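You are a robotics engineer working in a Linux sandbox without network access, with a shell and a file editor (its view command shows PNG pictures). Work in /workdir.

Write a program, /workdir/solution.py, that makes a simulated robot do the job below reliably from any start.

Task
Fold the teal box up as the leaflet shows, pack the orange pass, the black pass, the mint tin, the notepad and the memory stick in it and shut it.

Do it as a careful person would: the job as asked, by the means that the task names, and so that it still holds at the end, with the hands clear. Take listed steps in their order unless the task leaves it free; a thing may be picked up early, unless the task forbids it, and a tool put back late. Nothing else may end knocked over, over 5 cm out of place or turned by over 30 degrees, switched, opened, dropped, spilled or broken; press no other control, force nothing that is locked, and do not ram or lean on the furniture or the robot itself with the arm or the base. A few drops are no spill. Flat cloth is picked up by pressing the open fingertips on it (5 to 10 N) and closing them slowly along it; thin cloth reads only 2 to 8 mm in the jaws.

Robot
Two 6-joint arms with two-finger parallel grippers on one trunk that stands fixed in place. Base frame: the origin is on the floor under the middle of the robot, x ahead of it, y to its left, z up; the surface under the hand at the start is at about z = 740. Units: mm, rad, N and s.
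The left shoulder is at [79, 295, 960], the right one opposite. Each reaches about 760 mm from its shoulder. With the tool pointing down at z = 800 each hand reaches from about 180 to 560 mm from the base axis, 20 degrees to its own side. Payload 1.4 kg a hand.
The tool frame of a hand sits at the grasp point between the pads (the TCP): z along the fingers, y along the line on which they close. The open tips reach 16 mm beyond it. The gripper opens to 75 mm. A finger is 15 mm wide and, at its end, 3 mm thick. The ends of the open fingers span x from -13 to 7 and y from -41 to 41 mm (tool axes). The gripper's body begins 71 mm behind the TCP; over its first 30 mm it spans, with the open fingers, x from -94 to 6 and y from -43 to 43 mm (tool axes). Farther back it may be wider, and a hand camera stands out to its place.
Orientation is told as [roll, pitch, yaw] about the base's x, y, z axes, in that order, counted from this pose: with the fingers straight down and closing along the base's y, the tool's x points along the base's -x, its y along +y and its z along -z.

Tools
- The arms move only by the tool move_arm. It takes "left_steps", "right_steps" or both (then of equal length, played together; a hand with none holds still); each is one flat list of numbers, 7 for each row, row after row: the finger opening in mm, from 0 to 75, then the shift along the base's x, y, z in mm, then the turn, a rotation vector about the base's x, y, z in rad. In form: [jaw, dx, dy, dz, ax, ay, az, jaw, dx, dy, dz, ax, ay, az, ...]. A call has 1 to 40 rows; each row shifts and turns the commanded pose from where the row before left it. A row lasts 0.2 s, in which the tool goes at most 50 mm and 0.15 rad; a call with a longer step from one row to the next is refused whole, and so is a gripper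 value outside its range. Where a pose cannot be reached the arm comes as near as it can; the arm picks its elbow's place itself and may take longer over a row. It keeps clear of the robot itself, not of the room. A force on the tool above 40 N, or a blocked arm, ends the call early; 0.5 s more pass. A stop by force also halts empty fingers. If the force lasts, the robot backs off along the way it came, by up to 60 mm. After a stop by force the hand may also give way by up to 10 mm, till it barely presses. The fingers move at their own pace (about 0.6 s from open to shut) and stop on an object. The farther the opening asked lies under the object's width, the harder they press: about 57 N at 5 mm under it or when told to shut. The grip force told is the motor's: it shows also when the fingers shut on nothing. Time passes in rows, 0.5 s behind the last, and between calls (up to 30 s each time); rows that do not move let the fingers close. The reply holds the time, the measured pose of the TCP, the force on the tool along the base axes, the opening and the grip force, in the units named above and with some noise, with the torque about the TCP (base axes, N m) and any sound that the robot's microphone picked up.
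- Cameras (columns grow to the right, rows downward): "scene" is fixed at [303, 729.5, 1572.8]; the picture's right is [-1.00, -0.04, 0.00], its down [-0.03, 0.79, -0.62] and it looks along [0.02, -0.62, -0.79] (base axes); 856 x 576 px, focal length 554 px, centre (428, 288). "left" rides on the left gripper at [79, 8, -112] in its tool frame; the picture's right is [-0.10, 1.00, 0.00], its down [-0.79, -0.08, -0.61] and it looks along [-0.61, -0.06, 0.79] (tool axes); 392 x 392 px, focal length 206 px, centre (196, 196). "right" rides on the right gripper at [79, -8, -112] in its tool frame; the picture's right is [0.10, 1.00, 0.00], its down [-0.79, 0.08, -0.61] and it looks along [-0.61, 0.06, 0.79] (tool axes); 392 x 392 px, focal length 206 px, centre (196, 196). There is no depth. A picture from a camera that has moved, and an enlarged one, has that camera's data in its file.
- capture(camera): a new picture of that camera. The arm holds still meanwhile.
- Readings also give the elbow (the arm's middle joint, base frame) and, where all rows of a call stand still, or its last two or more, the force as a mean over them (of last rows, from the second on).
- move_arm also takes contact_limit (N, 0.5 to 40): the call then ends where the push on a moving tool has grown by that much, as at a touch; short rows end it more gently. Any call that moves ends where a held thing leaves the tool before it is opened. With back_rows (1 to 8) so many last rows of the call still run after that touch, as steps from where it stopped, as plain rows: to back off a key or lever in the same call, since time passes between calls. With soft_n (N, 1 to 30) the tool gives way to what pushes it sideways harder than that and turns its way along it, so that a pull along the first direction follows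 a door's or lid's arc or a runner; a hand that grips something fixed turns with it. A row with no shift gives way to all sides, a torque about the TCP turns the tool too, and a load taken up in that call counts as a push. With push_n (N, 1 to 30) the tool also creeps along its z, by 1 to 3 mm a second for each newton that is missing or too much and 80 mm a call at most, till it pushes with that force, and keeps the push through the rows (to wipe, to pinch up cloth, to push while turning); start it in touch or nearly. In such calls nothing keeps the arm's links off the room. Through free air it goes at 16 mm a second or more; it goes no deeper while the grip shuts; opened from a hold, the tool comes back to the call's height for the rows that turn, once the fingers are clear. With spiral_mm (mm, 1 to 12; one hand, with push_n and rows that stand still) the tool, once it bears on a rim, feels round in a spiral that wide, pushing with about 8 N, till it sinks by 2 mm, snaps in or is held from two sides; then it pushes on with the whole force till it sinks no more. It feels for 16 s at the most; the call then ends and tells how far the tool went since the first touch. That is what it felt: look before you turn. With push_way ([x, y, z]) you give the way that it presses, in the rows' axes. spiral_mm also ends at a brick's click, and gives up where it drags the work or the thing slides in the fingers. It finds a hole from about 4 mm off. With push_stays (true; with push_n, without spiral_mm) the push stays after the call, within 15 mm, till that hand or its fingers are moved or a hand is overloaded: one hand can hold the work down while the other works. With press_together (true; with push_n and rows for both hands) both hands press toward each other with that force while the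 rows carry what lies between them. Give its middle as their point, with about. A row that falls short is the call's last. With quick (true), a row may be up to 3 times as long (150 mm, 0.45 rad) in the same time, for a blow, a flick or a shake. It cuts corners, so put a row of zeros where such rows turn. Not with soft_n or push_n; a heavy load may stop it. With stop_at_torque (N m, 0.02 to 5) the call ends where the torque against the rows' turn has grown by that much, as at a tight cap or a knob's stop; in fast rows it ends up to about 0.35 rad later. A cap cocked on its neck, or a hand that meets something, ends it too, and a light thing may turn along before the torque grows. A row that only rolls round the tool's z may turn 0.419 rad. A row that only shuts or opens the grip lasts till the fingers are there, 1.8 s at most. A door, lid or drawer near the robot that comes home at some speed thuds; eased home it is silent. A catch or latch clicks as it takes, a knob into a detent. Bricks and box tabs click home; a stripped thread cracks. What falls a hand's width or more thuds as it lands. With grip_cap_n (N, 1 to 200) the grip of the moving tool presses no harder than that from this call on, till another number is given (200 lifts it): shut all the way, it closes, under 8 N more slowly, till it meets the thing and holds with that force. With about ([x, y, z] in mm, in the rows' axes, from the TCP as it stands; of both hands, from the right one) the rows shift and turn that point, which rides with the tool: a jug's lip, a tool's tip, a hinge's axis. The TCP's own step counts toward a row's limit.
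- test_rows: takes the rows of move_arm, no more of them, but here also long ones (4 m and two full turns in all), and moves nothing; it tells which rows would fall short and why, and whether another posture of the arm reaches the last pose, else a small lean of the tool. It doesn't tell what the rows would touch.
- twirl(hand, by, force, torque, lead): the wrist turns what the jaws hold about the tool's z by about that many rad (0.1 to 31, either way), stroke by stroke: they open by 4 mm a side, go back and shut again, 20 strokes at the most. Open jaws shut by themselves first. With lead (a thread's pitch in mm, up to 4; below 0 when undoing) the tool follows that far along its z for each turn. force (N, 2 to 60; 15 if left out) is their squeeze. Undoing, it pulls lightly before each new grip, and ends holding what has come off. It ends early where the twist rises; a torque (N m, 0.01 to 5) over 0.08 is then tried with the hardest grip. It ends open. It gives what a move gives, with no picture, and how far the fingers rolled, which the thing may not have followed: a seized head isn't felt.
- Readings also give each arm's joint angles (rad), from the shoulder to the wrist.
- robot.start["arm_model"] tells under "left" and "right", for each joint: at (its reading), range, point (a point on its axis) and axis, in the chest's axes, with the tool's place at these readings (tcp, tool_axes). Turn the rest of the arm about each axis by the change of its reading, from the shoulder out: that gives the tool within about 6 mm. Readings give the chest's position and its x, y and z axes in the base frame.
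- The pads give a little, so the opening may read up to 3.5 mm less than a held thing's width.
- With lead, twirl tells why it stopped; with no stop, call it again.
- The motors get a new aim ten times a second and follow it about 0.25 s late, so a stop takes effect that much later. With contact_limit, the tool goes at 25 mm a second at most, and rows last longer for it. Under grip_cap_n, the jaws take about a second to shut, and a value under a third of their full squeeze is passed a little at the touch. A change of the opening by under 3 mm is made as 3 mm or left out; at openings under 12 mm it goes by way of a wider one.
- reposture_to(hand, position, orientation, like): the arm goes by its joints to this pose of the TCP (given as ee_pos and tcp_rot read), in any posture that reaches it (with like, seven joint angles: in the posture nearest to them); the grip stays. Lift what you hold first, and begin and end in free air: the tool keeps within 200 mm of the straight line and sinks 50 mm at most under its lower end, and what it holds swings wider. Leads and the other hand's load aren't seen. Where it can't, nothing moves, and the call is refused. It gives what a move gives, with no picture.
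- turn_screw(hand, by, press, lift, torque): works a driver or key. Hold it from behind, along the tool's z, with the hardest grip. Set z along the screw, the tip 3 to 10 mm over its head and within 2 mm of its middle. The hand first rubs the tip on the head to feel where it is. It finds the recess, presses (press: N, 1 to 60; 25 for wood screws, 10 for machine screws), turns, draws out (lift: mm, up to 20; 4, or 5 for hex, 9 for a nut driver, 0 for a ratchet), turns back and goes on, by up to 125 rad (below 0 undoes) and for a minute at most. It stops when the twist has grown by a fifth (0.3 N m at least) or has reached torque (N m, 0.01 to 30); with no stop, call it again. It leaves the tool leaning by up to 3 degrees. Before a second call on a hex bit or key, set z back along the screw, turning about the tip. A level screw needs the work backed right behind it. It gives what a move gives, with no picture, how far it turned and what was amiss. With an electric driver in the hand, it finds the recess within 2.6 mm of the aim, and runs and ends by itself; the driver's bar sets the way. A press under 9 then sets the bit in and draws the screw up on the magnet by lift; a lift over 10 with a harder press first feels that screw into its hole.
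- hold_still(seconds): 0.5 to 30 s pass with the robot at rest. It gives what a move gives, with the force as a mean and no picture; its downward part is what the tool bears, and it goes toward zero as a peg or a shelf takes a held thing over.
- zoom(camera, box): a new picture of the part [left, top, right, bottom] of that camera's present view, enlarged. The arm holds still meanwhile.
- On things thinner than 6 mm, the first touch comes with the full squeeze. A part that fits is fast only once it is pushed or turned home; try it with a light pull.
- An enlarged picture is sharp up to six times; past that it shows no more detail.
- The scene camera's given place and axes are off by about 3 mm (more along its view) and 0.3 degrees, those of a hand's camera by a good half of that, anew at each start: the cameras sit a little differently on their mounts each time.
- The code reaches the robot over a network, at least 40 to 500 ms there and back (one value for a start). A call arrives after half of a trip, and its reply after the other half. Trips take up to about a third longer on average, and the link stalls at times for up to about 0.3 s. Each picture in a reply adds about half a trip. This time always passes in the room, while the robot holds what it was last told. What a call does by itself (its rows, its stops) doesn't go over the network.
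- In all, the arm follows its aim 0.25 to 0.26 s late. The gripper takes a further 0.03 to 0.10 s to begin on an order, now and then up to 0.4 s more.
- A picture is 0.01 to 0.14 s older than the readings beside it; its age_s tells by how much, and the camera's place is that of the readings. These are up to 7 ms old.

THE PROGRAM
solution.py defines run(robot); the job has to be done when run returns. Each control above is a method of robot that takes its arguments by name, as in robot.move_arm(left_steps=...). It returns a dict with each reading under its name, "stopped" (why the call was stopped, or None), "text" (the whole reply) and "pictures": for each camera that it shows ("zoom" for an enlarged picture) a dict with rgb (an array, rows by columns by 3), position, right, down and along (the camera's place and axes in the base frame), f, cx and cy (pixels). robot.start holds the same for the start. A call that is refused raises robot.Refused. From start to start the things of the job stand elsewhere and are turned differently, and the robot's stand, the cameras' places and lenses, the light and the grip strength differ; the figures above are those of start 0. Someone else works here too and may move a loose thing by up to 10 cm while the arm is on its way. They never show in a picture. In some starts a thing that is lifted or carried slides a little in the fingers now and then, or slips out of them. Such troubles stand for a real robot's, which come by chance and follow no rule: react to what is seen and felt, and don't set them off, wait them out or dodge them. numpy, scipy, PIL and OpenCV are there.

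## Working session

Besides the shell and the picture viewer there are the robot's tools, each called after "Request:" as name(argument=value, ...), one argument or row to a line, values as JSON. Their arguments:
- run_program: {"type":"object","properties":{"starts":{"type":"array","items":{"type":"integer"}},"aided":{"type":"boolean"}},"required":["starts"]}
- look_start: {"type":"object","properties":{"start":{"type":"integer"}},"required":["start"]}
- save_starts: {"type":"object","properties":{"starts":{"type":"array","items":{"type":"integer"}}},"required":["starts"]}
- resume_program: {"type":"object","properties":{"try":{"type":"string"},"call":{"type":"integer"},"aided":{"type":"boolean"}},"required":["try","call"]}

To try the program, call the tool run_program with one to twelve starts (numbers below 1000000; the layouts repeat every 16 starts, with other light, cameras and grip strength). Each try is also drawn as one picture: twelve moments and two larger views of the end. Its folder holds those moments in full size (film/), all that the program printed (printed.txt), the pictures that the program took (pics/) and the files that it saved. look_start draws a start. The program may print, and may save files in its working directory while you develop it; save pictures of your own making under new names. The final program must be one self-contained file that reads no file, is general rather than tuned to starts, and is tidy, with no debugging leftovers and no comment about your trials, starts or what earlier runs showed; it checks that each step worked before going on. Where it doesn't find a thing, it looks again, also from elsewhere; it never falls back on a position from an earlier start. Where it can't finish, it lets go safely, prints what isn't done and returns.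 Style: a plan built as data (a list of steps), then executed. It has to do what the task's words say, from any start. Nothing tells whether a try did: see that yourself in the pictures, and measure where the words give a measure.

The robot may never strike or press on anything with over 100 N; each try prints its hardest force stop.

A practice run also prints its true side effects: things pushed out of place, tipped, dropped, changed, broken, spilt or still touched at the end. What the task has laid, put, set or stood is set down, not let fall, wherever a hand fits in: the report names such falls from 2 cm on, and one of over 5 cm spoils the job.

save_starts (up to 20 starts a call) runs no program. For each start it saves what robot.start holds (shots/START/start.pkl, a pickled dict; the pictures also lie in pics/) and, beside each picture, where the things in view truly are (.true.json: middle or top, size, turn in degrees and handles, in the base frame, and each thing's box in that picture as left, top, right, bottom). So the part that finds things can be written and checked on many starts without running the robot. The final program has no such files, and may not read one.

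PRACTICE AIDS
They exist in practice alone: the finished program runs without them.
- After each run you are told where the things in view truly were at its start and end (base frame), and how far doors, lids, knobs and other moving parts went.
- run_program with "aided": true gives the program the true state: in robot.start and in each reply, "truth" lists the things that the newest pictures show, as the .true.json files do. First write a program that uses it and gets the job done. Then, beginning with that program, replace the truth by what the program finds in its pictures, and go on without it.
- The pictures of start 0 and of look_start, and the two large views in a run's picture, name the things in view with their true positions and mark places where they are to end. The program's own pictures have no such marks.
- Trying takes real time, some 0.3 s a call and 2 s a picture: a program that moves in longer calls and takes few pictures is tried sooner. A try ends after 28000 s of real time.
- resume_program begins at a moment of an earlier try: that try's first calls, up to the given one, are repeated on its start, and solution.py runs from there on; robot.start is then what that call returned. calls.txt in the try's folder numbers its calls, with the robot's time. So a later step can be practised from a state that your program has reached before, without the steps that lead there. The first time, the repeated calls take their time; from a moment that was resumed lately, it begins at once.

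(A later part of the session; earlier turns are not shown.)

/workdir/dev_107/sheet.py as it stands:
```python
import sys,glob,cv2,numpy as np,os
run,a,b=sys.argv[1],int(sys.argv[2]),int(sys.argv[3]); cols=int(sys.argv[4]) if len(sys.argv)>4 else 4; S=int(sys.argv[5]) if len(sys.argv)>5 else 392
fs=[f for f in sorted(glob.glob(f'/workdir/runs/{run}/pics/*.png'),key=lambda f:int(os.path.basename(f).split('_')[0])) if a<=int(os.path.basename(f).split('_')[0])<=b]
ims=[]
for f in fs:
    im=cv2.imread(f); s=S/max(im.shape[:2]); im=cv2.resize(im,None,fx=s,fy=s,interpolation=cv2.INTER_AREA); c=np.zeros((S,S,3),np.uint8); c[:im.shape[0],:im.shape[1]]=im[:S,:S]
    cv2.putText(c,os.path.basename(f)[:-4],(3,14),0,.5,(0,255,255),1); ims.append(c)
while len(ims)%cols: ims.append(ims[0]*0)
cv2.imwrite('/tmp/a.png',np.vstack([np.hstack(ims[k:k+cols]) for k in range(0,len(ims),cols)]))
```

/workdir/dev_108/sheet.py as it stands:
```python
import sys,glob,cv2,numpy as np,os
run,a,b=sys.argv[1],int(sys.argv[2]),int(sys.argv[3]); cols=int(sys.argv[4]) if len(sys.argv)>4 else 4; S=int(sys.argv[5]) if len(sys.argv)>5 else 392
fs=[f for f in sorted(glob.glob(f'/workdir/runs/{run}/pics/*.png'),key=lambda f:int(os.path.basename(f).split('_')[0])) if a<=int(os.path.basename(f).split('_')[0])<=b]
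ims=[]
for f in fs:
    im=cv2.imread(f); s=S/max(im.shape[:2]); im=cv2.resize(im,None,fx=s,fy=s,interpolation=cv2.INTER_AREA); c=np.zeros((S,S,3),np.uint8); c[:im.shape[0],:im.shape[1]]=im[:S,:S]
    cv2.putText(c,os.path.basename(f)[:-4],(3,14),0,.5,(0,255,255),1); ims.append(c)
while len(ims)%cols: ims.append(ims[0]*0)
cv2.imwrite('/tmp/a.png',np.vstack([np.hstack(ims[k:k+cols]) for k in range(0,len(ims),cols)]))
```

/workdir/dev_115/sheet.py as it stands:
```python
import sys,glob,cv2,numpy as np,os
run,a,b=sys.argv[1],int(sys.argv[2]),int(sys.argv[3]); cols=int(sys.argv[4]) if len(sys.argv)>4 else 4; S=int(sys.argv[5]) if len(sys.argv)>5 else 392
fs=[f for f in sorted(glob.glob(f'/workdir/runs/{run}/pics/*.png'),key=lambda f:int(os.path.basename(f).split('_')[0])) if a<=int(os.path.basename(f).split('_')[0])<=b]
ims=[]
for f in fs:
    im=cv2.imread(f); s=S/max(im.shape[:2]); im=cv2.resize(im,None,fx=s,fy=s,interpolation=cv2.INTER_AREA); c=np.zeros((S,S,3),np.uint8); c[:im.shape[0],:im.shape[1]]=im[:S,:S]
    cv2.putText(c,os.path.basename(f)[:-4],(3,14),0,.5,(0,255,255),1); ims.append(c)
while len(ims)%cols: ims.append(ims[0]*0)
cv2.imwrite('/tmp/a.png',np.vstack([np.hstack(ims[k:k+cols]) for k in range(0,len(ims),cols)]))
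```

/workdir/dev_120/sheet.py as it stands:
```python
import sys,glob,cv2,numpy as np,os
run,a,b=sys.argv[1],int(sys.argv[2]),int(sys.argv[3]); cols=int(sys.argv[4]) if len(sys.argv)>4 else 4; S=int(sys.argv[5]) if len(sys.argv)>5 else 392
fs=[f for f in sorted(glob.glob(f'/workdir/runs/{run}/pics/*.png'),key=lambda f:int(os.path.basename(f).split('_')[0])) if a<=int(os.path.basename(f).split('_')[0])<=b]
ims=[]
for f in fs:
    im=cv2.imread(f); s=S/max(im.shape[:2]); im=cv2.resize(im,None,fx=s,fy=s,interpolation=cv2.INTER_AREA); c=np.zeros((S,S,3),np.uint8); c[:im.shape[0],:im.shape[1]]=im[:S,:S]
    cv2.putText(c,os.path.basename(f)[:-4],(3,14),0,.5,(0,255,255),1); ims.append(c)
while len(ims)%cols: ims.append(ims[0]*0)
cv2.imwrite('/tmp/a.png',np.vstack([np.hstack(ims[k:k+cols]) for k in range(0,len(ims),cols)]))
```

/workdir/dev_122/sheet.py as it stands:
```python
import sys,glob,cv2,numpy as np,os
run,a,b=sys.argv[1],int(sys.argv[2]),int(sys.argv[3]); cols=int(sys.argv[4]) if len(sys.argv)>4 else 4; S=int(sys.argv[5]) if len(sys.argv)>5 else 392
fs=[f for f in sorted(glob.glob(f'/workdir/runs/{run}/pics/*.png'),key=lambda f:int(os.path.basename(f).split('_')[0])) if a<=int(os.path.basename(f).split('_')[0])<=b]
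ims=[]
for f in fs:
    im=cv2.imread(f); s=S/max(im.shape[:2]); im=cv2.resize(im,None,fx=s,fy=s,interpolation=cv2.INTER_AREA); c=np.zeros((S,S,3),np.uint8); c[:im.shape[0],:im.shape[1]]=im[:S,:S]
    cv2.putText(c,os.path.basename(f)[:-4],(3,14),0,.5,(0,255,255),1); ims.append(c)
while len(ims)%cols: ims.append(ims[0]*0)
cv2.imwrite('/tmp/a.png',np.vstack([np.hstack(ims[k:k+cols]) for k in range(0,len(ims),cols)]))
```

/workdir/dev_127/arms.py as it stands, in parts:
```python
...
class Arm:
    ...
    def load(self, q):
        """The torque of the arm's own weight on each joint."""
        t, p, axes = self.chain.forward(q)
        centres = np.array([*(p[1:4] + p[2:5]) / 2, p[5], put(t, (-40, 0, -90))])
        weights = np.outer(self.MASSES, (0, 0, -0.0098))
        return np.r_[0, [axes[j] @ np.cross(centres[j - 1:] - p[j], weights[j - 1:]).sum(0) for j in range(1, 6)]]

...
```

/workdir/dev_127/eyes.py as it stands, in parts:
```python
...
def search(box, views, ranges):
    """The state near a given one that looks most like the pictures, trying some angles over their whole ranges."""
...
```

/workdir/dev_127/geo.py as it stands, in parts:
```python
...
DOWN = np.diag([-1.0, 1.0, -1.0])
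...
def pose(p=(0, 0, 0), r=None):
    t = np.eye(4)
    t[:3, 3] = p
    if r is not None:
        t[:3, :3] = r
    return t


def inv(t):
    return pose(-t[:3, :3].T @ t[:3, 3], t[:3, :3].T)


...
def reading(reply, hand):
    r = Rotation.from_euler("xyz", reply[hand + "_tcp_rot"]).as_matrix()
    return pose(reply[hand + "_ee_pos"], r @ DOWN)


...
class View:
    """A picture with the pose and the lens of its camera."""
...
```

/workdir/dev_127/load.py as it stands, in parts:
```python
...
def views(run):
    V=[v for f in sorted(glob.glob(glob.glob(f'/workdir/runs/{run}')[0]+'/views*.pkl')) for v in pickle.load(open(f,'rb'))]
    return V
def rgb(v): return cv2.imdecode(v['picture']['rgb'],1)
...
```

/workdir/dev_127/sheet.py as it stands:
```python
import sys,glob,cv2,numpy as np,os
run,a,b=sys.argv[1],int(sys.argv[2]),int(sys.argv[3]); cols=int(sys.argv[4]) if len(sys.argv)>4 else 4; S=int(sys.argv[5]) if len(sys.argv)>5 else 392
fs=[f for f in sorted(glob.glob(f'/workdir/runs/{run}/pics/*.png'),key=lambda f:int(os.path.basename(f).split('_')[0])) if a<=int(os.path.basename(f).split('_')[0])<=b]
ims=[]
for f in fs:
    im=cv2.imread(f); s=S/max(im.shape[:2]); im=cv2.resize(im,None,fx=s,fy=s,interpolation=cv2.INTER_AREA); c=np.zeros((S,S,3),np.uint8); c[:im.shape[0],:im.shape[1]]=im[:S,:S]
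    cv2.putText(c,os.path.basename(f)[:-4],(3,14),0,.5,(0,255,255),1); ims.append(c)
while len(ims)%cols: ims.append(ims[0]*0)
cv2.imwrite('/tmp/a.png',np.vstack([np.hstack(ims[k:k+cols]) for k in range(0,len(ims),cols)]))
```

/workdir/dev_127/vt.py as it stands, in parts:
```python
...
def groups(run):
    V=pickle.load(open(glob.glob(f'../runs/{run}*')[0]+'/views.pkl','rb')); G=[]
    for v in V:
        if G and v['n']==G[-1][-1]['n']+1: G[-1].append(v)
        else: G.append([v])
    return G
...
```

```bash
cd /workdir/runs; python3 - <<'E'
import glob,re,numpy as np,collections
C=collections.defaultdict(lambda:[0,0]); streaks=[]
for f in sorted(glob.glob('1[01][0-9]_*/log.txt')+glob.glob('129_*/log.txt')+glob.glob('091_*/log.txt')):
    cur=None
    for l in open(f):
        m=re.search(r'STEP (\d+) (\w+) (.*) t ',l)
        if m:
            cur={'left lid wing':'Lw','right lid wing':'Rw','lid flap':'Fl','left side':'Ls','right side':'Rs','wall top':'T'}.get(m.group(3)) if m.group(2)=='Fold' else None; ang=0; lifted=False; streak=[]
        if not cur: continue
        m=re.search(r'settle \[([^\]]*)\] ([lr])\((-?\d+), (-?\d+), (-?\d+)\)',l)
        if m: how=m.groups()
        if '  stand' in l: st=l.strip()
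        if '  lift' in l: lifted=l.strip()
        m=re.search(r' '+cur+r'(-?\d+)~(\d+)\((-?\d+)\)',l)
        if m and lifted:
            t=int(m.group(3))
            if ang<4:
                C[cur,abs(int(how[3]))][t>=4]+=1
                if t<4: streak.append((how,st,lifted))
                elif streak: streaks.append((f.split('/')[0],cur,streak))
            ang=t; lifted=False
for k in sorted(C): print(k,'fail/ok',C[k])
print(collections.Counter(len(s[2]) for s in streaks))
for s in streaks:
    if len(s[2])>=3:
        print(s[0],s[1]); [print('   ',*x) for x in s[2][:3]]
E
sed -n '/^class Ways/,/^class Hands/p' ../dev/moves.py; sed -n '/def best/,/def route/p' ../dev/moves.py
```

```text
('Fl', 0) fail/ok [4, 81]
('Fl', 12) fail/ok [1, 5]
('Ls', 0) fail/ok [1, 70]
('Ls', 12) fail/ok [6, 15]
('Ls', 20) fail/ok [0, 1]
('Lw', 0) fail/ok [32, 81]
('Lw', 12) fail/ok [3, 5]
('Rs', 0) fail/ok [1, 55]
('Rs', 12) fail/ok [1, 26]
('Rs', 20) fail/ok [5, 5]
('Rw', 0) fail/ok [1, 86]
('T', 12) fail/ok [32, 73]
('T', 20) fail/ok [0, 13]
Counter({1: 45, 2: 8, 3: 6, 4: 2})
101_start94 Lw
    ('0.6', 'l', '-90', '0', '-40') [587]   stand 3.1 58 55.7 4.1 [-0.  1. -3.] [0.1, 0.8, 26.6] [588]   lift 58 55.7 45.1 G 0.1
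    ('0.98', 'l', '90', '0', '-20') [601]   stand 2.7 58 56.5 7.1 [-1. -5. -2.] [-2.7, -0.4, 25.9] [602]   lift 58 56.5 47.8 G 0.0
    ('0.94', 'l', '90', '0', '0') [615]   stand 2.8 58 50.5 5.6 [ 1. -5. -1.] [-2.5, -0.2, 27.0] [616]   lift 58 50.5 41.1 G 0.0
101_start95 T
    ('1.0, 0.85, 0.68', 'r', '90', '12', '-13') [293]   stand 4.2 71 69.1 10.0 [ 3.  1. -1.] [0.6, 1.2, 26.5] [294]   lift 71 69.1 58.8 G 0.0
    ('0.99', 'r', '90', '12', '-13') [303]   stand 2.1 71 70.3 9.7 [ 2.  1. -1.] [-0.6, 0.8, 25.2] [304]   lift 71 70.3 62.8 G 0.0
    ('0.99', 'r', '90', '12', '-13') [312]   stand 3.1 71 71.0 12.7 [ 2.  1. -1.] [-1.1, 0.2, 27.5] [313]   lift 71 71.0 60.7 G 0.1
108_start318 Lw
    ('0.9', 'l', '-90', '0', '-40') [535]   stand 1.8 58 56.5 8.2 [-0.  2. -2.] [-1.6, 1.8, 27.2] [536]   lift 58 56.5 48.4 G 0.1
    ('0.98', 'l', '90', '0', '-20') [548]   stand 2.1 58 57.1 7.4 [-1. -1. -2.] [-2.2, -0.3, 26.3] [549]   lift 58 57.1 48.6 G 0.0
    ('0.9', 'l', '90', '0', '0') [559]   stand 2.6 58 57.4 7.2 [-1. -2. -2.] [-3.1, -0.2, 25.3] [560]   lift 58 57.4 48.6 G 0.1
108_start324 T
    ('1.0, 0.85, 0.74', 'r', '90', '12', '-13') [391]   stand 2.3 71 69.4 9.0 [ 3.  2. -2.] [0.7, 0.3, 28.3] [392]   lift 71 69.4 60.8 G 0.0
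    ('1.0', 'r', '90', '12', '-13') [403]   stand 1.3 71 68.6 5.9 [ 4.  3. -2.] [-1.3, 0.3, 27.2] [404]   lift 71 68.6 59.1 G 0.2
    ('1.0', 'r', '90', '12', '-13') [414]   stand 2.1 71 70.0 7.6 [ 2.  3. -2.] [0.6, 0.3, 27.6] [415]   lift 71 70.0 61.3 G 0.0
108_start324 Lw
    ('0.4', 'l', '90', '0', '-40') [611]   stand 1.4 58 55.4 5.2 [-2.  0. -2.] [-3.1, 0.4, 26.1] [612]   lift 58 55.4 45.4 G 0.1
    ('0.47', 'l', '90', '0', '-20') [622]   stand 1.2 58 56.6 5.1 [-2.  0. -2.] [-2.5, -0.2, 25.3] [623]   lift 58 56.6 48.2 G 0.1
    ('0.39', 'l', '90', '0', '0') [633]   stand 2.4 58 57.4 6.3 [-2.  1. -2.] [-3.8, -0.5, 25.6] [634]   lift 58 57.4 49.3 G 0.0
111_start342 Rs
    ('0.46, 0.69', 'l', '-90', '-20', '40') [137]   stand 4.3 66 64.8 10.9 [-2.  3. -1.] [3.9, 0.5, 24.9] [138]   lift 66 64.8 54.8 G 0.1
    ('0.48', 'l', '-90', '-20', '20') [148]   stand 4.2 66 64.4 10.7 [-1.  4. -2.] [4.9, -0.1, 24.3] [149]   lift 66 64.4 56.6 G 0.1
    ('0.48', 'l', '-90', '-12', '40') [158]   stand 2.9 66 64.0 9.9 [-1.  3. -2.] [4.8, -1.1, 24.5] [159]   lift 66 64.0 54.4 G 0.1
111_start343 Lw
    ('0.96', 'l', '-90', '0', '-40') [459]   stand 9.9 58 53.7 10.7 [-1. -2. -2.] [-1.6, 3.8, 26.6] [460]   lift 58 53.7 43.5 G 0.1
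    ('0.98', 'l', '-90', '0', '0') [472]   stand 3.4 58 52.9 4.8 [ 1.  0. -1.] [-0.4, 0.7, 25.6] [473]   lift 58 52.9 45.6 G 0.1
    ('0.91', 'l', '-90', '0', '0') [484]   stand 2.8 58 56.7 5.1 [ 2.  1. -2.] [-1.2, 1.1, 28.4] [485]   lift 58 56.7 46.4 G 0.1
111_start361 Lw
    ('0.96', 'l', '-90', '0', '-40') [465]   stand 2.9 58 52.6 7.4 [ 4.  3. -1.] [-1.7, 1.5, 27.0] [466]   lift 58 52.6 44.5 G 0.0
    ('0.92', 'l', '-90', '0', '0') [478]   stand 2.4 58 52.2 5.6 [ 2.  1. -0.] [-3.5, 0.3, 26.4] [479]   lift 58 52.2 43.3 G 0.0
    ('0.78', 'l', '-90', '0', '0') [491]   stand 2.5 58 53.5 6.5 [ 3.  2. -1.] [-1.0, 0.0, 26.9] [492]   lift 58 53.5 45.5 G 0.1
class Ways:
    """The strokes of one kind for which the box leaves room."""

    def __init__(self, strokes, hands=HANDS):
        points = [point for stroke in strokes for point in stroke.points]
        poses, pushes = np.array([point.pose for point in points]), np.array([point.push for point in points])
        jaws = np.array([point.jaw or stroke.jaw for stroke in strokes for point in stroke.points])
        room, kinds = np.zeros(len(points)), {}
        for k, kind in enumerate((point.box, tuple(stroke.touched)) for stroke in strokes for point in stroke.points):
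            kinds.setdefault(kind, []).append(k)
        for kind, numbers in kinds.items():
            for some in np.array_split(numbers, len(numbers) // 100 + 1):
                room[some] = box_room(hand_balls(poses[some], jaws[some]), *kind)
        room = room.reshape(len(strokes), -1).min(1)
        dislikes = np.array([stroke.dislike for stroke in strokes]) - 0.6 * np.minimum(room, 1)
        self.hands, self.touched = hands, list(strokes[0].touched)
        self.strokes = list(itertools.compress(strokes, room > 0))
        self.poses, self.pushes, self.jaws = (a.reshape(len(strokes), -1, *a.shape[1:])[room > 0] for a in (poses, pushes, jaws))
        self.dislikes = (dislikes - dislikes.min())[room > 0]

    def shun(self, failed):
        """Dislikes strokes for each time that they have failed."""
        self.dislikes += [0.4 * failed.count(stroke.how) for stroke in self.strokes]
        return self


def resting_place(arm, eye):
    """The pose aside from the work at which an arm hides least of the table from an eye."""
    def hidden(place):
        misses = np.linalg.norm(np.cross((balls(arm, place, 75)[0] - eye)[:, None], rays), axis=-1)
        return round((misses < RADII[:, None]).any(0).mean(), 1)

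    rays = unit(vec(*grid(range(200, 650, 30), range(-350, 351, 30), [TABLE])) - eye)
    aside = pose((260, 470 * arm.side, 990), tool(0))
    return min((turn(vec(60, 300 * arm.side, 0), UP, swing * arm.side) @ aside for swing in (0, 0.35, 0.7)), key=hidden)


class Hands:
    def best(self, works, holds, move, ignored=()):
        """The score of the best stroke, or pair of strokes for the two hands, and the strokes."""
        best = (-1.0, [])
        for hand in works.hands:
            rated = list(zip(*self.rate(hand, works, move, list(ignored))))[:24]
            if holds and rated:
                numbers, rooms, others, others_told = self.rate(OTHER[hand], holds, move, list(ignored))
            for k, room, centres, told in rated:
                if room - works.dislikes[k] <= best[0]:
                    break
                if not holds:
                    best = (room - works.dislikes[k], [(works.strokes[k], hand)])
                    continue
                if not len(numbers):
                    break
                dislikes = works.dislikes[k] + holds.dislikes[numbers]
                hopes = np.min([rooms, apart(told[1::2], others_told[:, -1], OUTERMOST).min(0) / 20 - 1], 0, initial=room) - dislikes
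                for j in np.argsort(-hopes, kind="stable")[:12]:
                    if hopes[j] <= best[0]:
                        break
                    between_them = min(apart(centres, others[j, -1]).min() / 40, apart(told, others_told[j, -1]).min() / 20 - 1,
                                       apart(told[0], others_told[j, 0]).min() / 15 - 1)
                    score = min(hopes[j], between_them - dislikes[j])
                    if between_them > 0 and score > best[0]:
                        best = (score, [(works.strokes[k], hand), (holds.strokes[numbers[j]], OTHER[hand])])
        return best[0], [stroke.placed(hand, move) for stroke, hand in best[1]]

    def route(self, hand, start, goal, jaw, other, load=None, ignored=()):
```

```bash
cd /workdir/dev; cat arms.py; sed -n '/def follow/,$p' moves.py; sed -n 1,50p moves.py
```

```text
# ---------------------------------------------------------------- arms

class Arm:
    """One arm: what it was told, what it reads, and how it truly stands for a reading."""

    MASSES = (1.2, 0.9, 0.45, 0.4, 0.6)
    STIFFNESS = vec(80, 80, 80, 15, 15, 15)
    FRICTION = np.radians([0.17, 0.42, 0.42, 0.27, 0.25, 0.28])
    SAG = np.radians([0, 0.07, 0.04, 0.43, 0.7, 0.05])
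    PLAY_LOADED = np.radians([0, 0, 0, 0.12, 0.06, 0.06])
    PLAY_MOVED = np.radians([-0.12, -0.02, -0.02, -0.01, -0.05, -0.04])
    # joint zeros, shift and lean of the shoulder, shift and turn of the camera, more sag in joints 2 to 4
    USUAL = np.r_[np.zeros(10), -0.017, np.zeros(10)]
    SPREAD = np.r_[0.012, 0.015, 0.015, 0.05, 0.035, 0.04, 14, 9, 2.5, 0.003, 0.006, 0.004,
                   1.2, 1.5, 2.0, 0.002, 0.002, 0.002, 0.0004, 0.001, 0.002]

    def __init__(self, hand, start):
        self.hand = hand
        self.side = 1 if hand == "left" else -1
        self.chain = Chain(start["arm_model"][hand])
        self.errors = self.USUAL.copy()
        self.q = self.chain.at
        self.way = np.zeros(6)
        self.note(start)
        self.told, self.jaw = self.read, 75.0
        self.push, self.contact, self.aim = FREE, TIP, None
        self.goal = self.now()
        self.trim = np.zeros(6)

    def note(self, reply):
        q = np.array(reply[self.hand + "_joint angles"])[Chain.USED]
        self.way = np.where(np.abs(q - self.q) > 0.006, np.sign(q - self.q), self.way)
        self.q, self.read = q, reading(reply, self.hand)
        self.width, self.squeeze = reply[self.hand + "_grip_width"], reply[self.hand + "_grip_force"]
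        self.felt = vec(*reply[self.hand + "_contact_force"])

    def adrift(self):
        """Whether the robot has dropped the commanded pose, as it may do unannounced when something slips in the jaws."""
        off = gap(self.told, self.read)[:3]
        unfelt = self.felt @ off < 0.08 * off @ off and (2 * self.felt + self.push) @ self.push >= 0
        return unfelt and np.linalg.norm(off) > (45 if self.push.any() else 18)

    def load(self, q):
        """The torque of the arm's own weight on each joint."""
        t, p, axes = self.chain.forward(q)
        centres = np.array([*(p[1:4] + p[2:5]) / 2, p[5], put(t, (-40, 0, -90))])
        weights = np.outer(self.MASSES, (0, 0, -0.0098))
        return np.r_[0, [axes[j] @ np.cross(centres[j - 1:] - p[j], weights[j - 1:]).sum(0) for j in range(1, 6)]]

    def effort(self, q, push):
        """The torque that each joint needs for a push of the fingertips."""
        t, p, axes = self.chain.forward(q)
        return dot(np.cross(axes, (t[..., :3, :3] @ self.contact + t[..., :3, 3])[..., None, :] - p), push[..., None, :]) / 1000

    def bent(self, q, load, way, errors):
        """The tool's true pose at these joint readings."""
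        q = q + errors[:6] + (self.SAG + np.r_[0, errors[18:21], 0, 0]) * load
        q = q + self.PLAY_LOADED * np.tanh(load / 0.05) + self.PLAY_MOVED * way
        foot = self.chain.points[0]
        return pose(foot + errors[6:9], rot(errors[9:12])) @ pose(-foot) @ self.chain.forward(q)[0]

    def stance(self):
        """All that is needed to tell the present true pose under any errors."""
        return self.q, self.load(self.q) - self.effort(self.q, self.push), self.way, inv(self.chain.forward(self.q)[0]) @ self.read

    def now(self):
        q, load, way, rest = self.stance()
        return self.bent(q, load, way, self.errors) @ rest

    def camera(self, stance, mount, errors):
        q, load, way, rest = stance
        return self.bent(q, load, way, errors) @ rest @ pose(errors[12:15], rot(errors[15:18])) @ mount

    def order(self, goal, push, aim):
        """The pose to command for a true pose and a push. An aim is the joint angles meant and the way they last went."""
        q, way = aim
        told = self.chain.forward(q)[0]
        for _ in range(3):
            told = moved(told, gap(self.bent(q, self.load(q) - self.effort(q, push), way, self.errors), goal))
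            q, miss = self.chain.solve(told, q)
            if miss > 10:
                break
        way = np.clip(way + (q - aim[0]) / 0.002, -1, 1)
        if miss < 1:
            told = self.chain.forward(q + self.effort(q, push) / self.STIFFNESS + self.FRICTION * way)[0]
        return told, (q, way)

    def state(self):
        return self.told, self.goal, self.push, self.jaw

    def plan(self, points):
        """The states after each row of a move through these points."""
        states = [self.state()]
        self.aim = self.aim or (self.q, self.way)
        for point in points:
            _, last, before, jaw = states[-1]
            self.contact = point.contact if point.push.any() else self.contact
            jaw = jaw if point.jaw is None else float(np.clip(point.jaw, 0, 75))
            steps = between(last, point.pose, point.pace, 0.14, np.linalg.norm(point.push - before) / min(point.pace / 2, 4))
            for k, goal in enumerate(steps):
                push = before + (point.push - before) * (k + 1) / len(steps)
                order, self.aim = self.order(moved(goal, self.trim), push, self.aim)
                states += [(step, goal, push, jaw) for step in between(states[-1][0], order, 48, 0.148)]
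        return states[1:]


def between(a, b, mm, rad, least=1):
    """Evenly spaced poses after a, up to b."""
    d = gap(a, b)
    n = int(max(1, np.ceil(least), np.ceil(np.linalg.norm(d[:3]) / mm), np.ceil(np.linalg.norm(d[3:]) / rad)))
    return [moved(a, d * (k + 1) / n) for k in range(n)]


class Point(NamedTuple):
    """A pose of a hand, its push there, its pace toward it (mm a row), the box then, the way that matters, the jaws,
    and the point of the tool that pushes."""
    pose: np.ndarray
    push: np.ndarray = FREE
    pace: float = 15.0
    box: object = None
    way: np.ndarray = FREE
    jaw: float = None
    contact: np.ndarray = TIP

    def placed(self, move):
        return self._replace(pose=move @ self.pose, push=move[:3, :3] @ self.push, way=move[:3, :3] @ self.way)

    def clear(self, shift, pace=15.0):
        return self._replace(pose=pose(shift) @ self.pose, push=FREE, pace=pace)

    def hover(self, height=72.0):
        return self.clear(UP * max(TABLE + height - put(self.pose, TIP)[2], 10), 25.0)

    def upright(self):
        r = self.pose[:3, :3]
        return self._replace(pose=at(put(self.pose, TIP), rot(np.cross(UP, r[:, 2])) @ r))

    def landing(self):
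        return [self.clear(9 * UP), self.clear(FREE, 3), self]

    def lifting(self):
        return [self.clear(FREE, 8), self.clear(9 * UP)]


class Body:
    """Moves both arms through true poses and takes pictures."""

    def __init__(self, robot):
        self.robot = robot
        self.arm = {hand: Arm(hand, robot.start) for hand in HANDS}
        self.reply = robot.start
        self.heard = ""
        self.scene = np.eye(4)

    def move(self, paths, **options):
        """Takes each hand through its list of points. Returns why it was stopped, or None."""
        plans = {hand: self.arm[hand].plan(path) for hand, path in paths.items()}
        doubts = 1
        while any(plans.values()):
            count = min(max(map(len, plans.values())), 40)
            chunks = {hand: ([self.arm[hand].state()] + plan)[:count + 1] for hand, plan in plans.items()}
            chunks = {hand: (chunk + chunk[-1:] * count)[:count + 1] for hand, chunk in chunks.items()}
            before = {hand: [arm.state()] * (count + 1) for hand, arm in self.arm.items()}
            self.take(self.robot.move_arm(**options, **{
                hand + "_steps": [round(float(x), 5) for a, b in zip(chunk, chunk[1:]) for x in (b[3], *gap(a[0], b[0]))]
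                for hand, chunk in chunks.items()}))
            stopped, text = self.reply["stopped"], self.reply["text"]
            row = re.search(r"row (\d+)", stopped or "")
            row = int(row[1]) if row else count
            for hand, chunk in (before | chunks).items():
                short = re.search(hand + r" hand out of reach.*?row (\d+)", text)
                arm = self.arm[hand]
                arm.told, arm.goal, arm.push, arm.jaw = chunk[min(int(short[1]) - 1 if short else row, row, count)]
            adrift = doubts and not stopped and "out of reach" not in text and any(arm.adrift() for arm in self.arm.values())
            if adrift or "left the tool" in (stopped or ""):
                say("ADRIFT" if adrift else "LEFT", row, count)
                doubts = 0
                for hand, arm in self.arm.items():
                    wanted = arm.state()
                    self.anchor(hand)
                    plans[hand] = [(step, *wanted[1:]) for step in between(arm.told, wanted[0], 10, 0.1)] + plans.get(hand, [])[row:]
            elif stopped or "out of reach" in text:
                say("STOP", stopped, [l[:5]+l[l.find("can:")+4:] for l in text.split("\n") if "out of reach" in l])
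                for arm in self.arm.values() if stopped else ():
                    arm.told, arm.goal, arm.trim, arm.push, arm.aim = arm.read, arm.now(), np.zeros(6), FREE, None
                return stopped or "out of reach"
            else:
                plans = {hand: plan[count:] for hand, plan in plans.items()}
        return None

    def take(self, reply):
        self.reply = reply
        self.heard += " ".join(line for line in reply["text"].split("\n") if "sound" in line or "heard" in line)
        for arm in self.arm.values():
            arm.note(reply)

    def wait(self, seconds):
        self.take(self.robot.hold_still(seconds=seconds))

    def anchor(self, hand):
        """Makes sure of the commanded pose, by giving it outright."""
        arm = self.arm[hand]
        told = arm.read
        with contextlib.suppress(self.robot.Refused):
            self.take(self.robot.reposture_to(hand=hand, position=told[:3, 3].tolist(), like=self.reply[hand + "_joint angles"],
                                              orientation=Rotation.from_matrix(told[:3, :3] @ DOWN).as_euler("xyz").tolist()))
        arm.told, arm.goal, arm.push, arm.aim = told, arm.now(), FREE, None

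    def look(self, camera, box=None):
        """A picture with its camera's true pose."""
        reply = self.robot.capture(camera=camera) if box is None else self.robot.zoom(camera=camera, box=box)
        view = View(reply["pictures"][camera if box is None else "zoom"])
        if camera == "scene":
            view.pose = self.scene @ view.pose
        else:
            arm = self.arm[camera]
            view.stance, view.mount = arm.stance(), inv(arm.read) @ view.pose
            view.pose = arm.camera(view.stance, view.mount, arm.errors)
        return view


def tool(yaw, lean=0.0, toward=0.0):
    """The tool turned by yaw from straight down, its fingers then swung by lean toward a compass direction (degrees)."""
    yaw, lean, toward = np.radians([yaw, lean, toward])
    return rot(lean * vec(np.sin(toward), -np.cos(toward), 0)) @ rot((0, 0, yaw)) @ DOWN


def at(point, r, tip=(0, 0, 16)):
    """The tool's pose that puts a point of the tool at a point of the room."""
    return pose(np.asarray(point, float) - r @ np.asarray(tip, float), r)
    def follow(self, hand, points, **options):
        self.together({hand: points}, **options)

    def relax(self, hand, points, **options):
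        self.arm[hand].trim = np.zeros(6)
        self.follow(hand, points, **options)

    def lag(self, hand):
        arm = self.arm[hand]
        return put(arm.goal, TIP) - put(arm.now(), TIP)

    def trace(self, hand, point, within=np.inf):
        """Goes to a point, and makes up for what the fingertips fell short along its way."""
        for _ in range(5):
            self.follow(hand, [point])
            short = self.lag(hand) @ point.way
            if np.isfinite(within) and short < within:
                break
            self.arm[hand].trim[:3] += point.way * np.clip(0.8 * short, -5, 8)
            if short < within:
                break
        return short

    def retreat(self):
        """Takes the pushes off, lets go and lifts both hands clear. A hand that can't keep its lean for that comes upright."""
        for hand, arm in sorted(self.arm.items(), key=lambda item: -item[1].push[2]):
            arm.trim = np.zeros(6)
            still = Point(arm.goal, jaw=min(arm.width + 12, 75) if arm.width > 1 else arm.jaw)
            self.body.move({hand: [still] * 4})
            if self.body.move({hand: [still.hover(110)]}):
                self.body.anchor(hand)
                self.body.move({hand: [still.hover(110).upright()]})
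        for hand in HANDS:
            self.body.anchor(hand)


# ---------------------------------------------------------------- choosing and making moves

OTHER = dict(zip(HANDS, HANDS[::-1]))
# back, aside and up, and how far the shoulder lifts the whole arm (rad)
DETOURS = [(0, 0, 0, 0), (0, 0, 50, 0), (40, 0, 100, 0), (0, 90, 40, 0), (40, 90, 110, 0), (60, 0, 170, 0), (50, 180, 90, 0),
           (80, 120, 190, 0), (0, 0, 20, 0.3), (0, 0, 30, 0.4)]


class Trouble(Exception):
    """A step can't go on as planned."""


class Stroke:
    """One way for a hand to do something, as named lists of points. How tells it from the others of its kind."""

    def __init__(self, jaw, touched, dislike, how, **parts):
        self.jaw, self.touched, self.dislike, self.how, self.parts = jaw, touched, dislike, how, parts
        self.points = sum(parts.values(), [])

    def placed(self, hand, move):
        """The stroke as one hand makes it, moved from where it was planned."""
        stroke = copy.copy(self)
        vars(stroke).update({part: [point.placed(move) for point in points] for part, points in self.parts.items()}, hand=hand, move=move)
        return stroke


class Ways:
    """The strokes of one kind for which the box leaves room."""

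    def __init__(self, strokes, hands=HANDS):
        points = [point for stroke in strokes for point in stroke.points]
        poses, pushes = np.array([point.pose for point in points]), np.array([point.push for point in points])
        jaws = np.array([point.jaw or stroke.jaw for stroke in strokes for point in stroke.points])
        room, kinds = np.zeros(len(points)), {}
        for k, kind in enumerate((point.box, tuple(stroke.touched)) for stroke in strokes for point in stroke.points):
            kinds.setdefault(kind, []).append(k)
        for kind, numbers in kinds.items():
            for some in np.array_split(numbers, len(numbers) // 100 + 1):
                room[some] = box_room(hand_balls(poses[some], jaws[some]), *kind)
        room = room.reshape(len(strokes), -1).min(1)
        dislikes = np.array([stroke.dislike for stroke in strokes]) - 0.6 * np.minimum(room, 1)
        self.hands, self.touched = hands, list(strokes[0].touched)
        self.strokes = list(itertools.compress(strokes, room > 0))
        self.poses, self.pushes, self.jaws = (a.reshape(len(strokes), -1, *a.shape[1:])[room > 0] for a in (poses, pushes, jaws))
        self.dislikes = (dislikes - dislikes.min())[room > 0]

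    def shun(self, failed):
        """Dislikes strokes for each time that they have failed."""
```

```bash
cd /workdir/runs; ls 128_start414; ls 128_start414/pics | awk -F_ '$1>545 && $1<640' | grep png | tr '\n' ' '; echo; sed -n 560,600p 128_start414/calls.txt | tr '\n' ';'; echo; grep -A22 "STEP 21 " 129_start414/log.txt | cut -c1-150; cat ../dev/load.py
```

```text
calls.txt
film
film.png
pics
printed.txt
solution.py
549_left.png 550_zoom.png 566_left.png 567_zoom.png 579_left.png 580_zoom.png 582_left.png 584_left.png 585_zoom.png 591_left.png 592_zoom.png 602_left.png 603_right.png 604_zoom.png 607_left.png 608_zoom.png 621_left.png 622_zoom.png 635_left.png 636_zoom.png 
560 1132.8 s move_arm;561 1134.1 s move_arm;562 1136.8 s move_arm;563 1139.7 s move_arm;564 1141.6 s move_arm;565 1141.8 s capture;566 1142.1 s zoom;567 1143.6 s move_arm;568 1146.3 s move_arm;569 1147.7 s move_arm;570 1148.6 s move_arm;571 1149.5 s move_arm;572 1150.4 s move_arm;573 1152.8 s move_arm;574 1154.1 s move_arm;575 1156.1 s move_arm;576 1158.9 s move_arm;577 1161.6 s move_arm;578 1163.5 s move_arm;579 1163.8 s capture;580 1164.1 s zoom;581 1165.4 s move_arm;582 1168.2 s move_arm;583 1170.0 s move_arm;584 1170.9 s move_arm;585 1171.8 s move_arm;586 1172.8 s move_arm;587 1175.1 s move_arm;588 1176.4 s move_arm;589 1179.2 s move_arm;590 1181.9 s move_arm;591 1184.0 s move_arm;592 1184.2 s capture;593 1184.5 s zoom;594 1185.8 s move_arm;595 1188.6 s move_arm;596 1189.9 s move_arm;597 1190.8 s move_arm;598 1191.7 s move_arm;599 1192.7 s move_arm;600 1195.0 s move_arm;
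[515] STEP 21 Fold left lid wing t 1058 cpu 57
[515]  settle [-1.0] [395.  60. -10.]
[515]  slide 1.0 l(0, 200, 0, 0, 0) r(55, -45, 135, 0, 0)
[525]  see lrs 379/457 389,53,-7 e-3,0,0 l-1,2,-1 r4,-2,4
[525]  settle [-0.32] l(-90, -12, -40) [395.  60. -10.]
[525]  slide 1.0 l(-60, 200, 0, 0, 0) r(-55, -45, 0, 0, 0)
[537]  see lrs 404/434 403,61,-8 e2,0,0 l0,-1,-1 r0,0,0
[537]  settle [0.97] l(90, 0, 0) 
[541]  see ls 190/222 403,60,-8 e2,-1,0 l0,-1,1
[546]   stand 1.8 58 55.9 5.5 [ 1. -3. -2.] [-1.4, 0.0, 27.5]
[548]   lift 58 55.9 47.9 G 5.5
[552]  see ls 178/211 406,59,-10 e2,0,0 l0,-1,1 Lw15~1(15)
[552]  settle [0.89] l(90, 0, 0) 
[558]   stand 2.3 57 52.7 0.0 [-3. -1. -2.] [-4.3, 0.2, 22.0]
[563]   lift 57 52.7 47.0 43.3 33.6 19.1 10.1 G 0.1
[567]  see ls 152/205 410,57,-11 e3,-1,0 l0,0,1 Lw54~1(55)
[567]  settle [0.78] l(90, 0, 0) 
[570]   bend 15.3 147.8 G 0.3
[574]  see ls 172/232 411,52,-11 e3,-6,0 l0,1,2 Lw88~1(88)
[574] STEP 22 Fold lid flap t 1186 cpu 62
[574]  settle [1.0] l(-90, 0, 20) 
[577]  see ls 198/297 409,57,-12 e1,-1,0 l1,-1,0
[581]   stand 1.7 58 56.1 12.5 [ 5.  0. -3.] [1.8, 2.9, 25.2]
import sys,pickle,types,glob,json,time
import numpy as np
PARTS=open('/workdir/dev/build.sh').read().split('cat ')[1].split(' >')[0].split()
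m=types.ModuleType('solmod'); sys.modules['solmod']=m
exec(compile(''.join(open('/workdir/dev/'+p).read() for p in PARTS),'/workdir/solution.py','exec'),m.__dict__)
m.say=lambda *a: print(*a)
globals().update({k:v for k,v in m.__dict__.items() if not k.startswith('__')})
from tools import sheet
np.set_printoptions(precision=1,suppress=True,linewidth=200)
def views(run):
    V=[v for f in sorted(glob.glob(glob.glob(f'/workdir/runs/{run}')[0]+'/views*.pkl')) for v in pickle.load(open(f,'rb'))]
    return V
def rgb(v): return cv2.imdecode(v['picture']['rgb'],1)
def mkview(v):
    w=View(v['picture']|{'rgb':rgb(v)}); w.pose=v['pose']; prepare(w,v['arms'],Box(v['frame'],v['angles']))
    if v['camera']=='scene': w.pivot,w.spread=w.pose[:3,3].copy(),np.repeat((.5,.0008),3)
    else: w.pivot,w.spread=v['tips'][v['camera']],np.repeat((1.8,.007),3)
    return w
```

```bash
cd /workdir/dev; cat > t.py <<'E'
from load import *
n,(job,plan,W)=pickle.load(open('/workdir/runs/129_start414/ck_21.pkl','rb'))
L=pickle.load(open('/workdir/runs/129_start414/calls.pkl','rb')); R={l[0]:l for l in L}
V=[v for v in views('129_start414') if v['camera']=='left' and 535<v['n']<560]
arm=job.body.arm['left']
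v=V[1]; mount=inv(reading(R[v['n']][3],'left'))@View(v['picture']|{'rgb':rgb(v)}).pose
e=lambda p:(p[:3,3].round(),np.degrees(Rotation.from_matrix(p[:3,:3]@DOWN).as_euler('xyz')))
for v in V: print(v['n'],*e(reading(R[v['n']][3],'left')),np.round(R[v['n']][3]['left_joint angles'],2).tolist())
import os
for f in sorted(glob.glob('/workdir/runs/128_start414/pics/*_left.json'),key=lambda f:int(os.path.basename(f).split('_')[0])):
    k=int(os.path.basename(f).split('_')[0])
    if 540<k<760:
        j=json.load(open(f)); 
        if k<550: print(j)
        w=View({k:np.array(x) if isinstance(x,list) else x for k,x in j.items()}|{'rgb':np.zeros((392,392,3),np.uint8)})
        print(k,*e(w.pose@inv(mount)))
print(np.degrees(arm.errors[:6]),arm.errors[6:9])
E
python3 t.py
```

```text
Traceback (most recent call last):
  File "/workdir/dev/t.py", line 6, in <module>
    v=V[1]; mount=inv(reading(R[v['n']][3],'left'))@View(v['picture']|{'rgb':rgb(v)}).pose
                      ~~~~~~~^^^^^^^^^^^^^^^^^^^^^
  File "/workdir/solution.py", line 103, in reading
    """How far apart two poses are, for a thing of some radius."""
                                   ^^^^^^^^^^^^^^^^^^^^^^^^
KeyError: 'left_tcp_rot'
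```

```bash
cd /workdir/dev; sed -i "s/R\[v\['n'\]\]/R[v['n']-1]/g" t.py; python3 t.py
```

```text
540 [306. 291. 831.] [ -0.1  -2.  -97.6] [0.19, 0.09, 0.0, 2.36, 0.69, 1.54, -1.51]
551 [305. 291. 831.] [ -0.7  -1.8 -96.6] [0.19, 0.1, 0.0, 2.35, 0.7, 1.54, -1.49]
{'position': [494.7, 320.4, 941.1], 'right': [0.9846, -0.1712, -0.0337], 'down': [-0.1107, -0.7621, 0.6378], 'along': [-0.1348, -0.6243, -0.7695], 'f': 205.7, 'cx': 196.0, 'cy': 196.0, 'age_s': 0.04}
549 [478. 239. 832.] [ -2.   -1.7 -94.1]
566 [471. 239. 830.] [ -2.2  -1.7 -93.8]
579 [467. 239. 831.] [ -2.   -1.3 -92.7]
582 [316.  12. 907.] [ -2.4   0.4 -43.3]
584 [461. 242. 830.] [ -2.4  -0.9 -91.3]
591 [466. 241. 832.] [ -2.   -1.  -92.2]
602 [432. 314. 838.] [-1.4  0.6 -9.1]
607 [301. 328. 829.] [  0.4  -2.  -98.3]
621 [303. 329. 827.] [  0.2  -1.8 -98.8]
635 [311. 291. 828.] [  -0.2   -1.6 -100.6]
648 [322. 290. 829.] [   0.2   -1.9 -101.4]
663 [341. 291. 829.] [   0.    -1.7 -103.1]
676 [352. 292. 830.] [   0.3   -1.6 -104.5]
687 [363. 249. 836.] [-1.8  0.8 -9. ]
692 [322. 296. 830.] [   0.2   -2.2 -103.3]
705 [321. 301. 829.] [  -0.3   -1.9 -102.7]
719 [336. 301. 829.] [   0.5   -1.7 -104.5]
733 [348. 298. 829.] [   0.5   -1.6 -106.3]
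747 [355. 280. 828.] [   0.3   -1.8 -107.7]
758 [363. 255. 837.] [-1.4  0.9 -8.7]
[ 0.4 -0.1  0.1 -0.7  1.6 -0.7] [ 2.2 13.7 -0.6]
```

```bash
cd /workdir/runs; python3 - <<'E'
L=[l.split() for l in open('128_start414/calls.txt')]
out=''
for a,b in zip(L,L[1:]):
    if 600<int(b[0])<800:
        if b[3]=='move_arm': out+='%.1f '%(float(b[1])-float(a[1]))
        elif b[3]=='zoom': out+='zoom %s\n'%b[0]
        else: out+=b[3]+' '
print(out)
L=[l.split() for l in open('129_start414/calls.txt')]
out=''
for a,b in zip(L,L[1:]):
    if 538<int(b[0])<570:
        if b[3]=='move_arm': out+='%.1f '%(float(b[1])-float(a[1]))
        elif b[3]=='zoom': out+='zoom %s\n'%b[0]
        else: out+=b[3]+' '
print(out)
E
cd ../dev; python3 sheet.py 128_start414 602 650 5 340
```

```text
1.4 1.3 2.7 2.8 1.9 capture zoom 607
1.4 2.8 1.3 0.9 0.9 0.9 2.4 1.3 2.7 2.8 1.9 capture zoom 620
4.5 4.4 3.0 1.5 1.5 1.0 0.9 0.9 2.7 capture capture zoom 632
3.9 4.4 capture zoom 636
2.9 1.3 1.0 0.9 0.9 2.3 1.3 2.8 2.7 2.1 capture zoom 648
1.3 2.7 1.3 0.9 0.9 0.9 0.9 2.7 2.0 2.7 2.8 1.9 capture zoom 662
1.3 2.7 1.6 0.9 0.9 0.9 2.3 1.4 1.3 2.8 2.7 1.9 capture zoom 676
1.3 2.8 1.3 0.9 0.9 0.9 2.6 2.0 2.7 2.9 2.0 capture zoom 689
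4.6 4.5 3.0 1.7 1.8 0.9 0.9 0.9 2.8 capture capture zoom 701
3.9 4.4 capture zoom 705
2.9 1.5 1.0 0.9 0.9 2.3 1.4 2.7 2.5 2.0 capture zoom 717
1.3 2.7 1.6 0.9 0.9 0.9 2.5 1.4 1.3 2.7 2.8 1.9 capture zoom 731
1.3 2.9 1.4 1.0 0.9 0.9 0.9 2.3 1.4 1.3 2.9 2.7 2.1 capture zoom 746
1.3 2.8 1.5 0.9 0.9 0.9 2.4 1.3 1.3 2.8 2.7 1.9 capture zoom 760
4.5 4.4 3.0 1.7 1.7 1.0 0.9 0.9 2.8 capture capture zoom 772
4.0 4.3 capture zoom 776
3.0 1.3 0.9 0.9 0.9 2.4 1.3 2.7 2.8 1.9 capture zoom 788
1.3 2.9 1.6 0.9 0.9 0.9 2.3 1.4 1.3 2.7 2.8 
4.4 capture zoom 541
3.0 1.3 0.9 0.9 2.9 2.7 hold_still 2.6 1.9 capture zoom 552
1.3 2.7 1.4 0.9 0.9 2.1 3.6 4.0 3.6 1.8 3.4 3.3 2.5 capture zoom 567
1.3 7.6 
```

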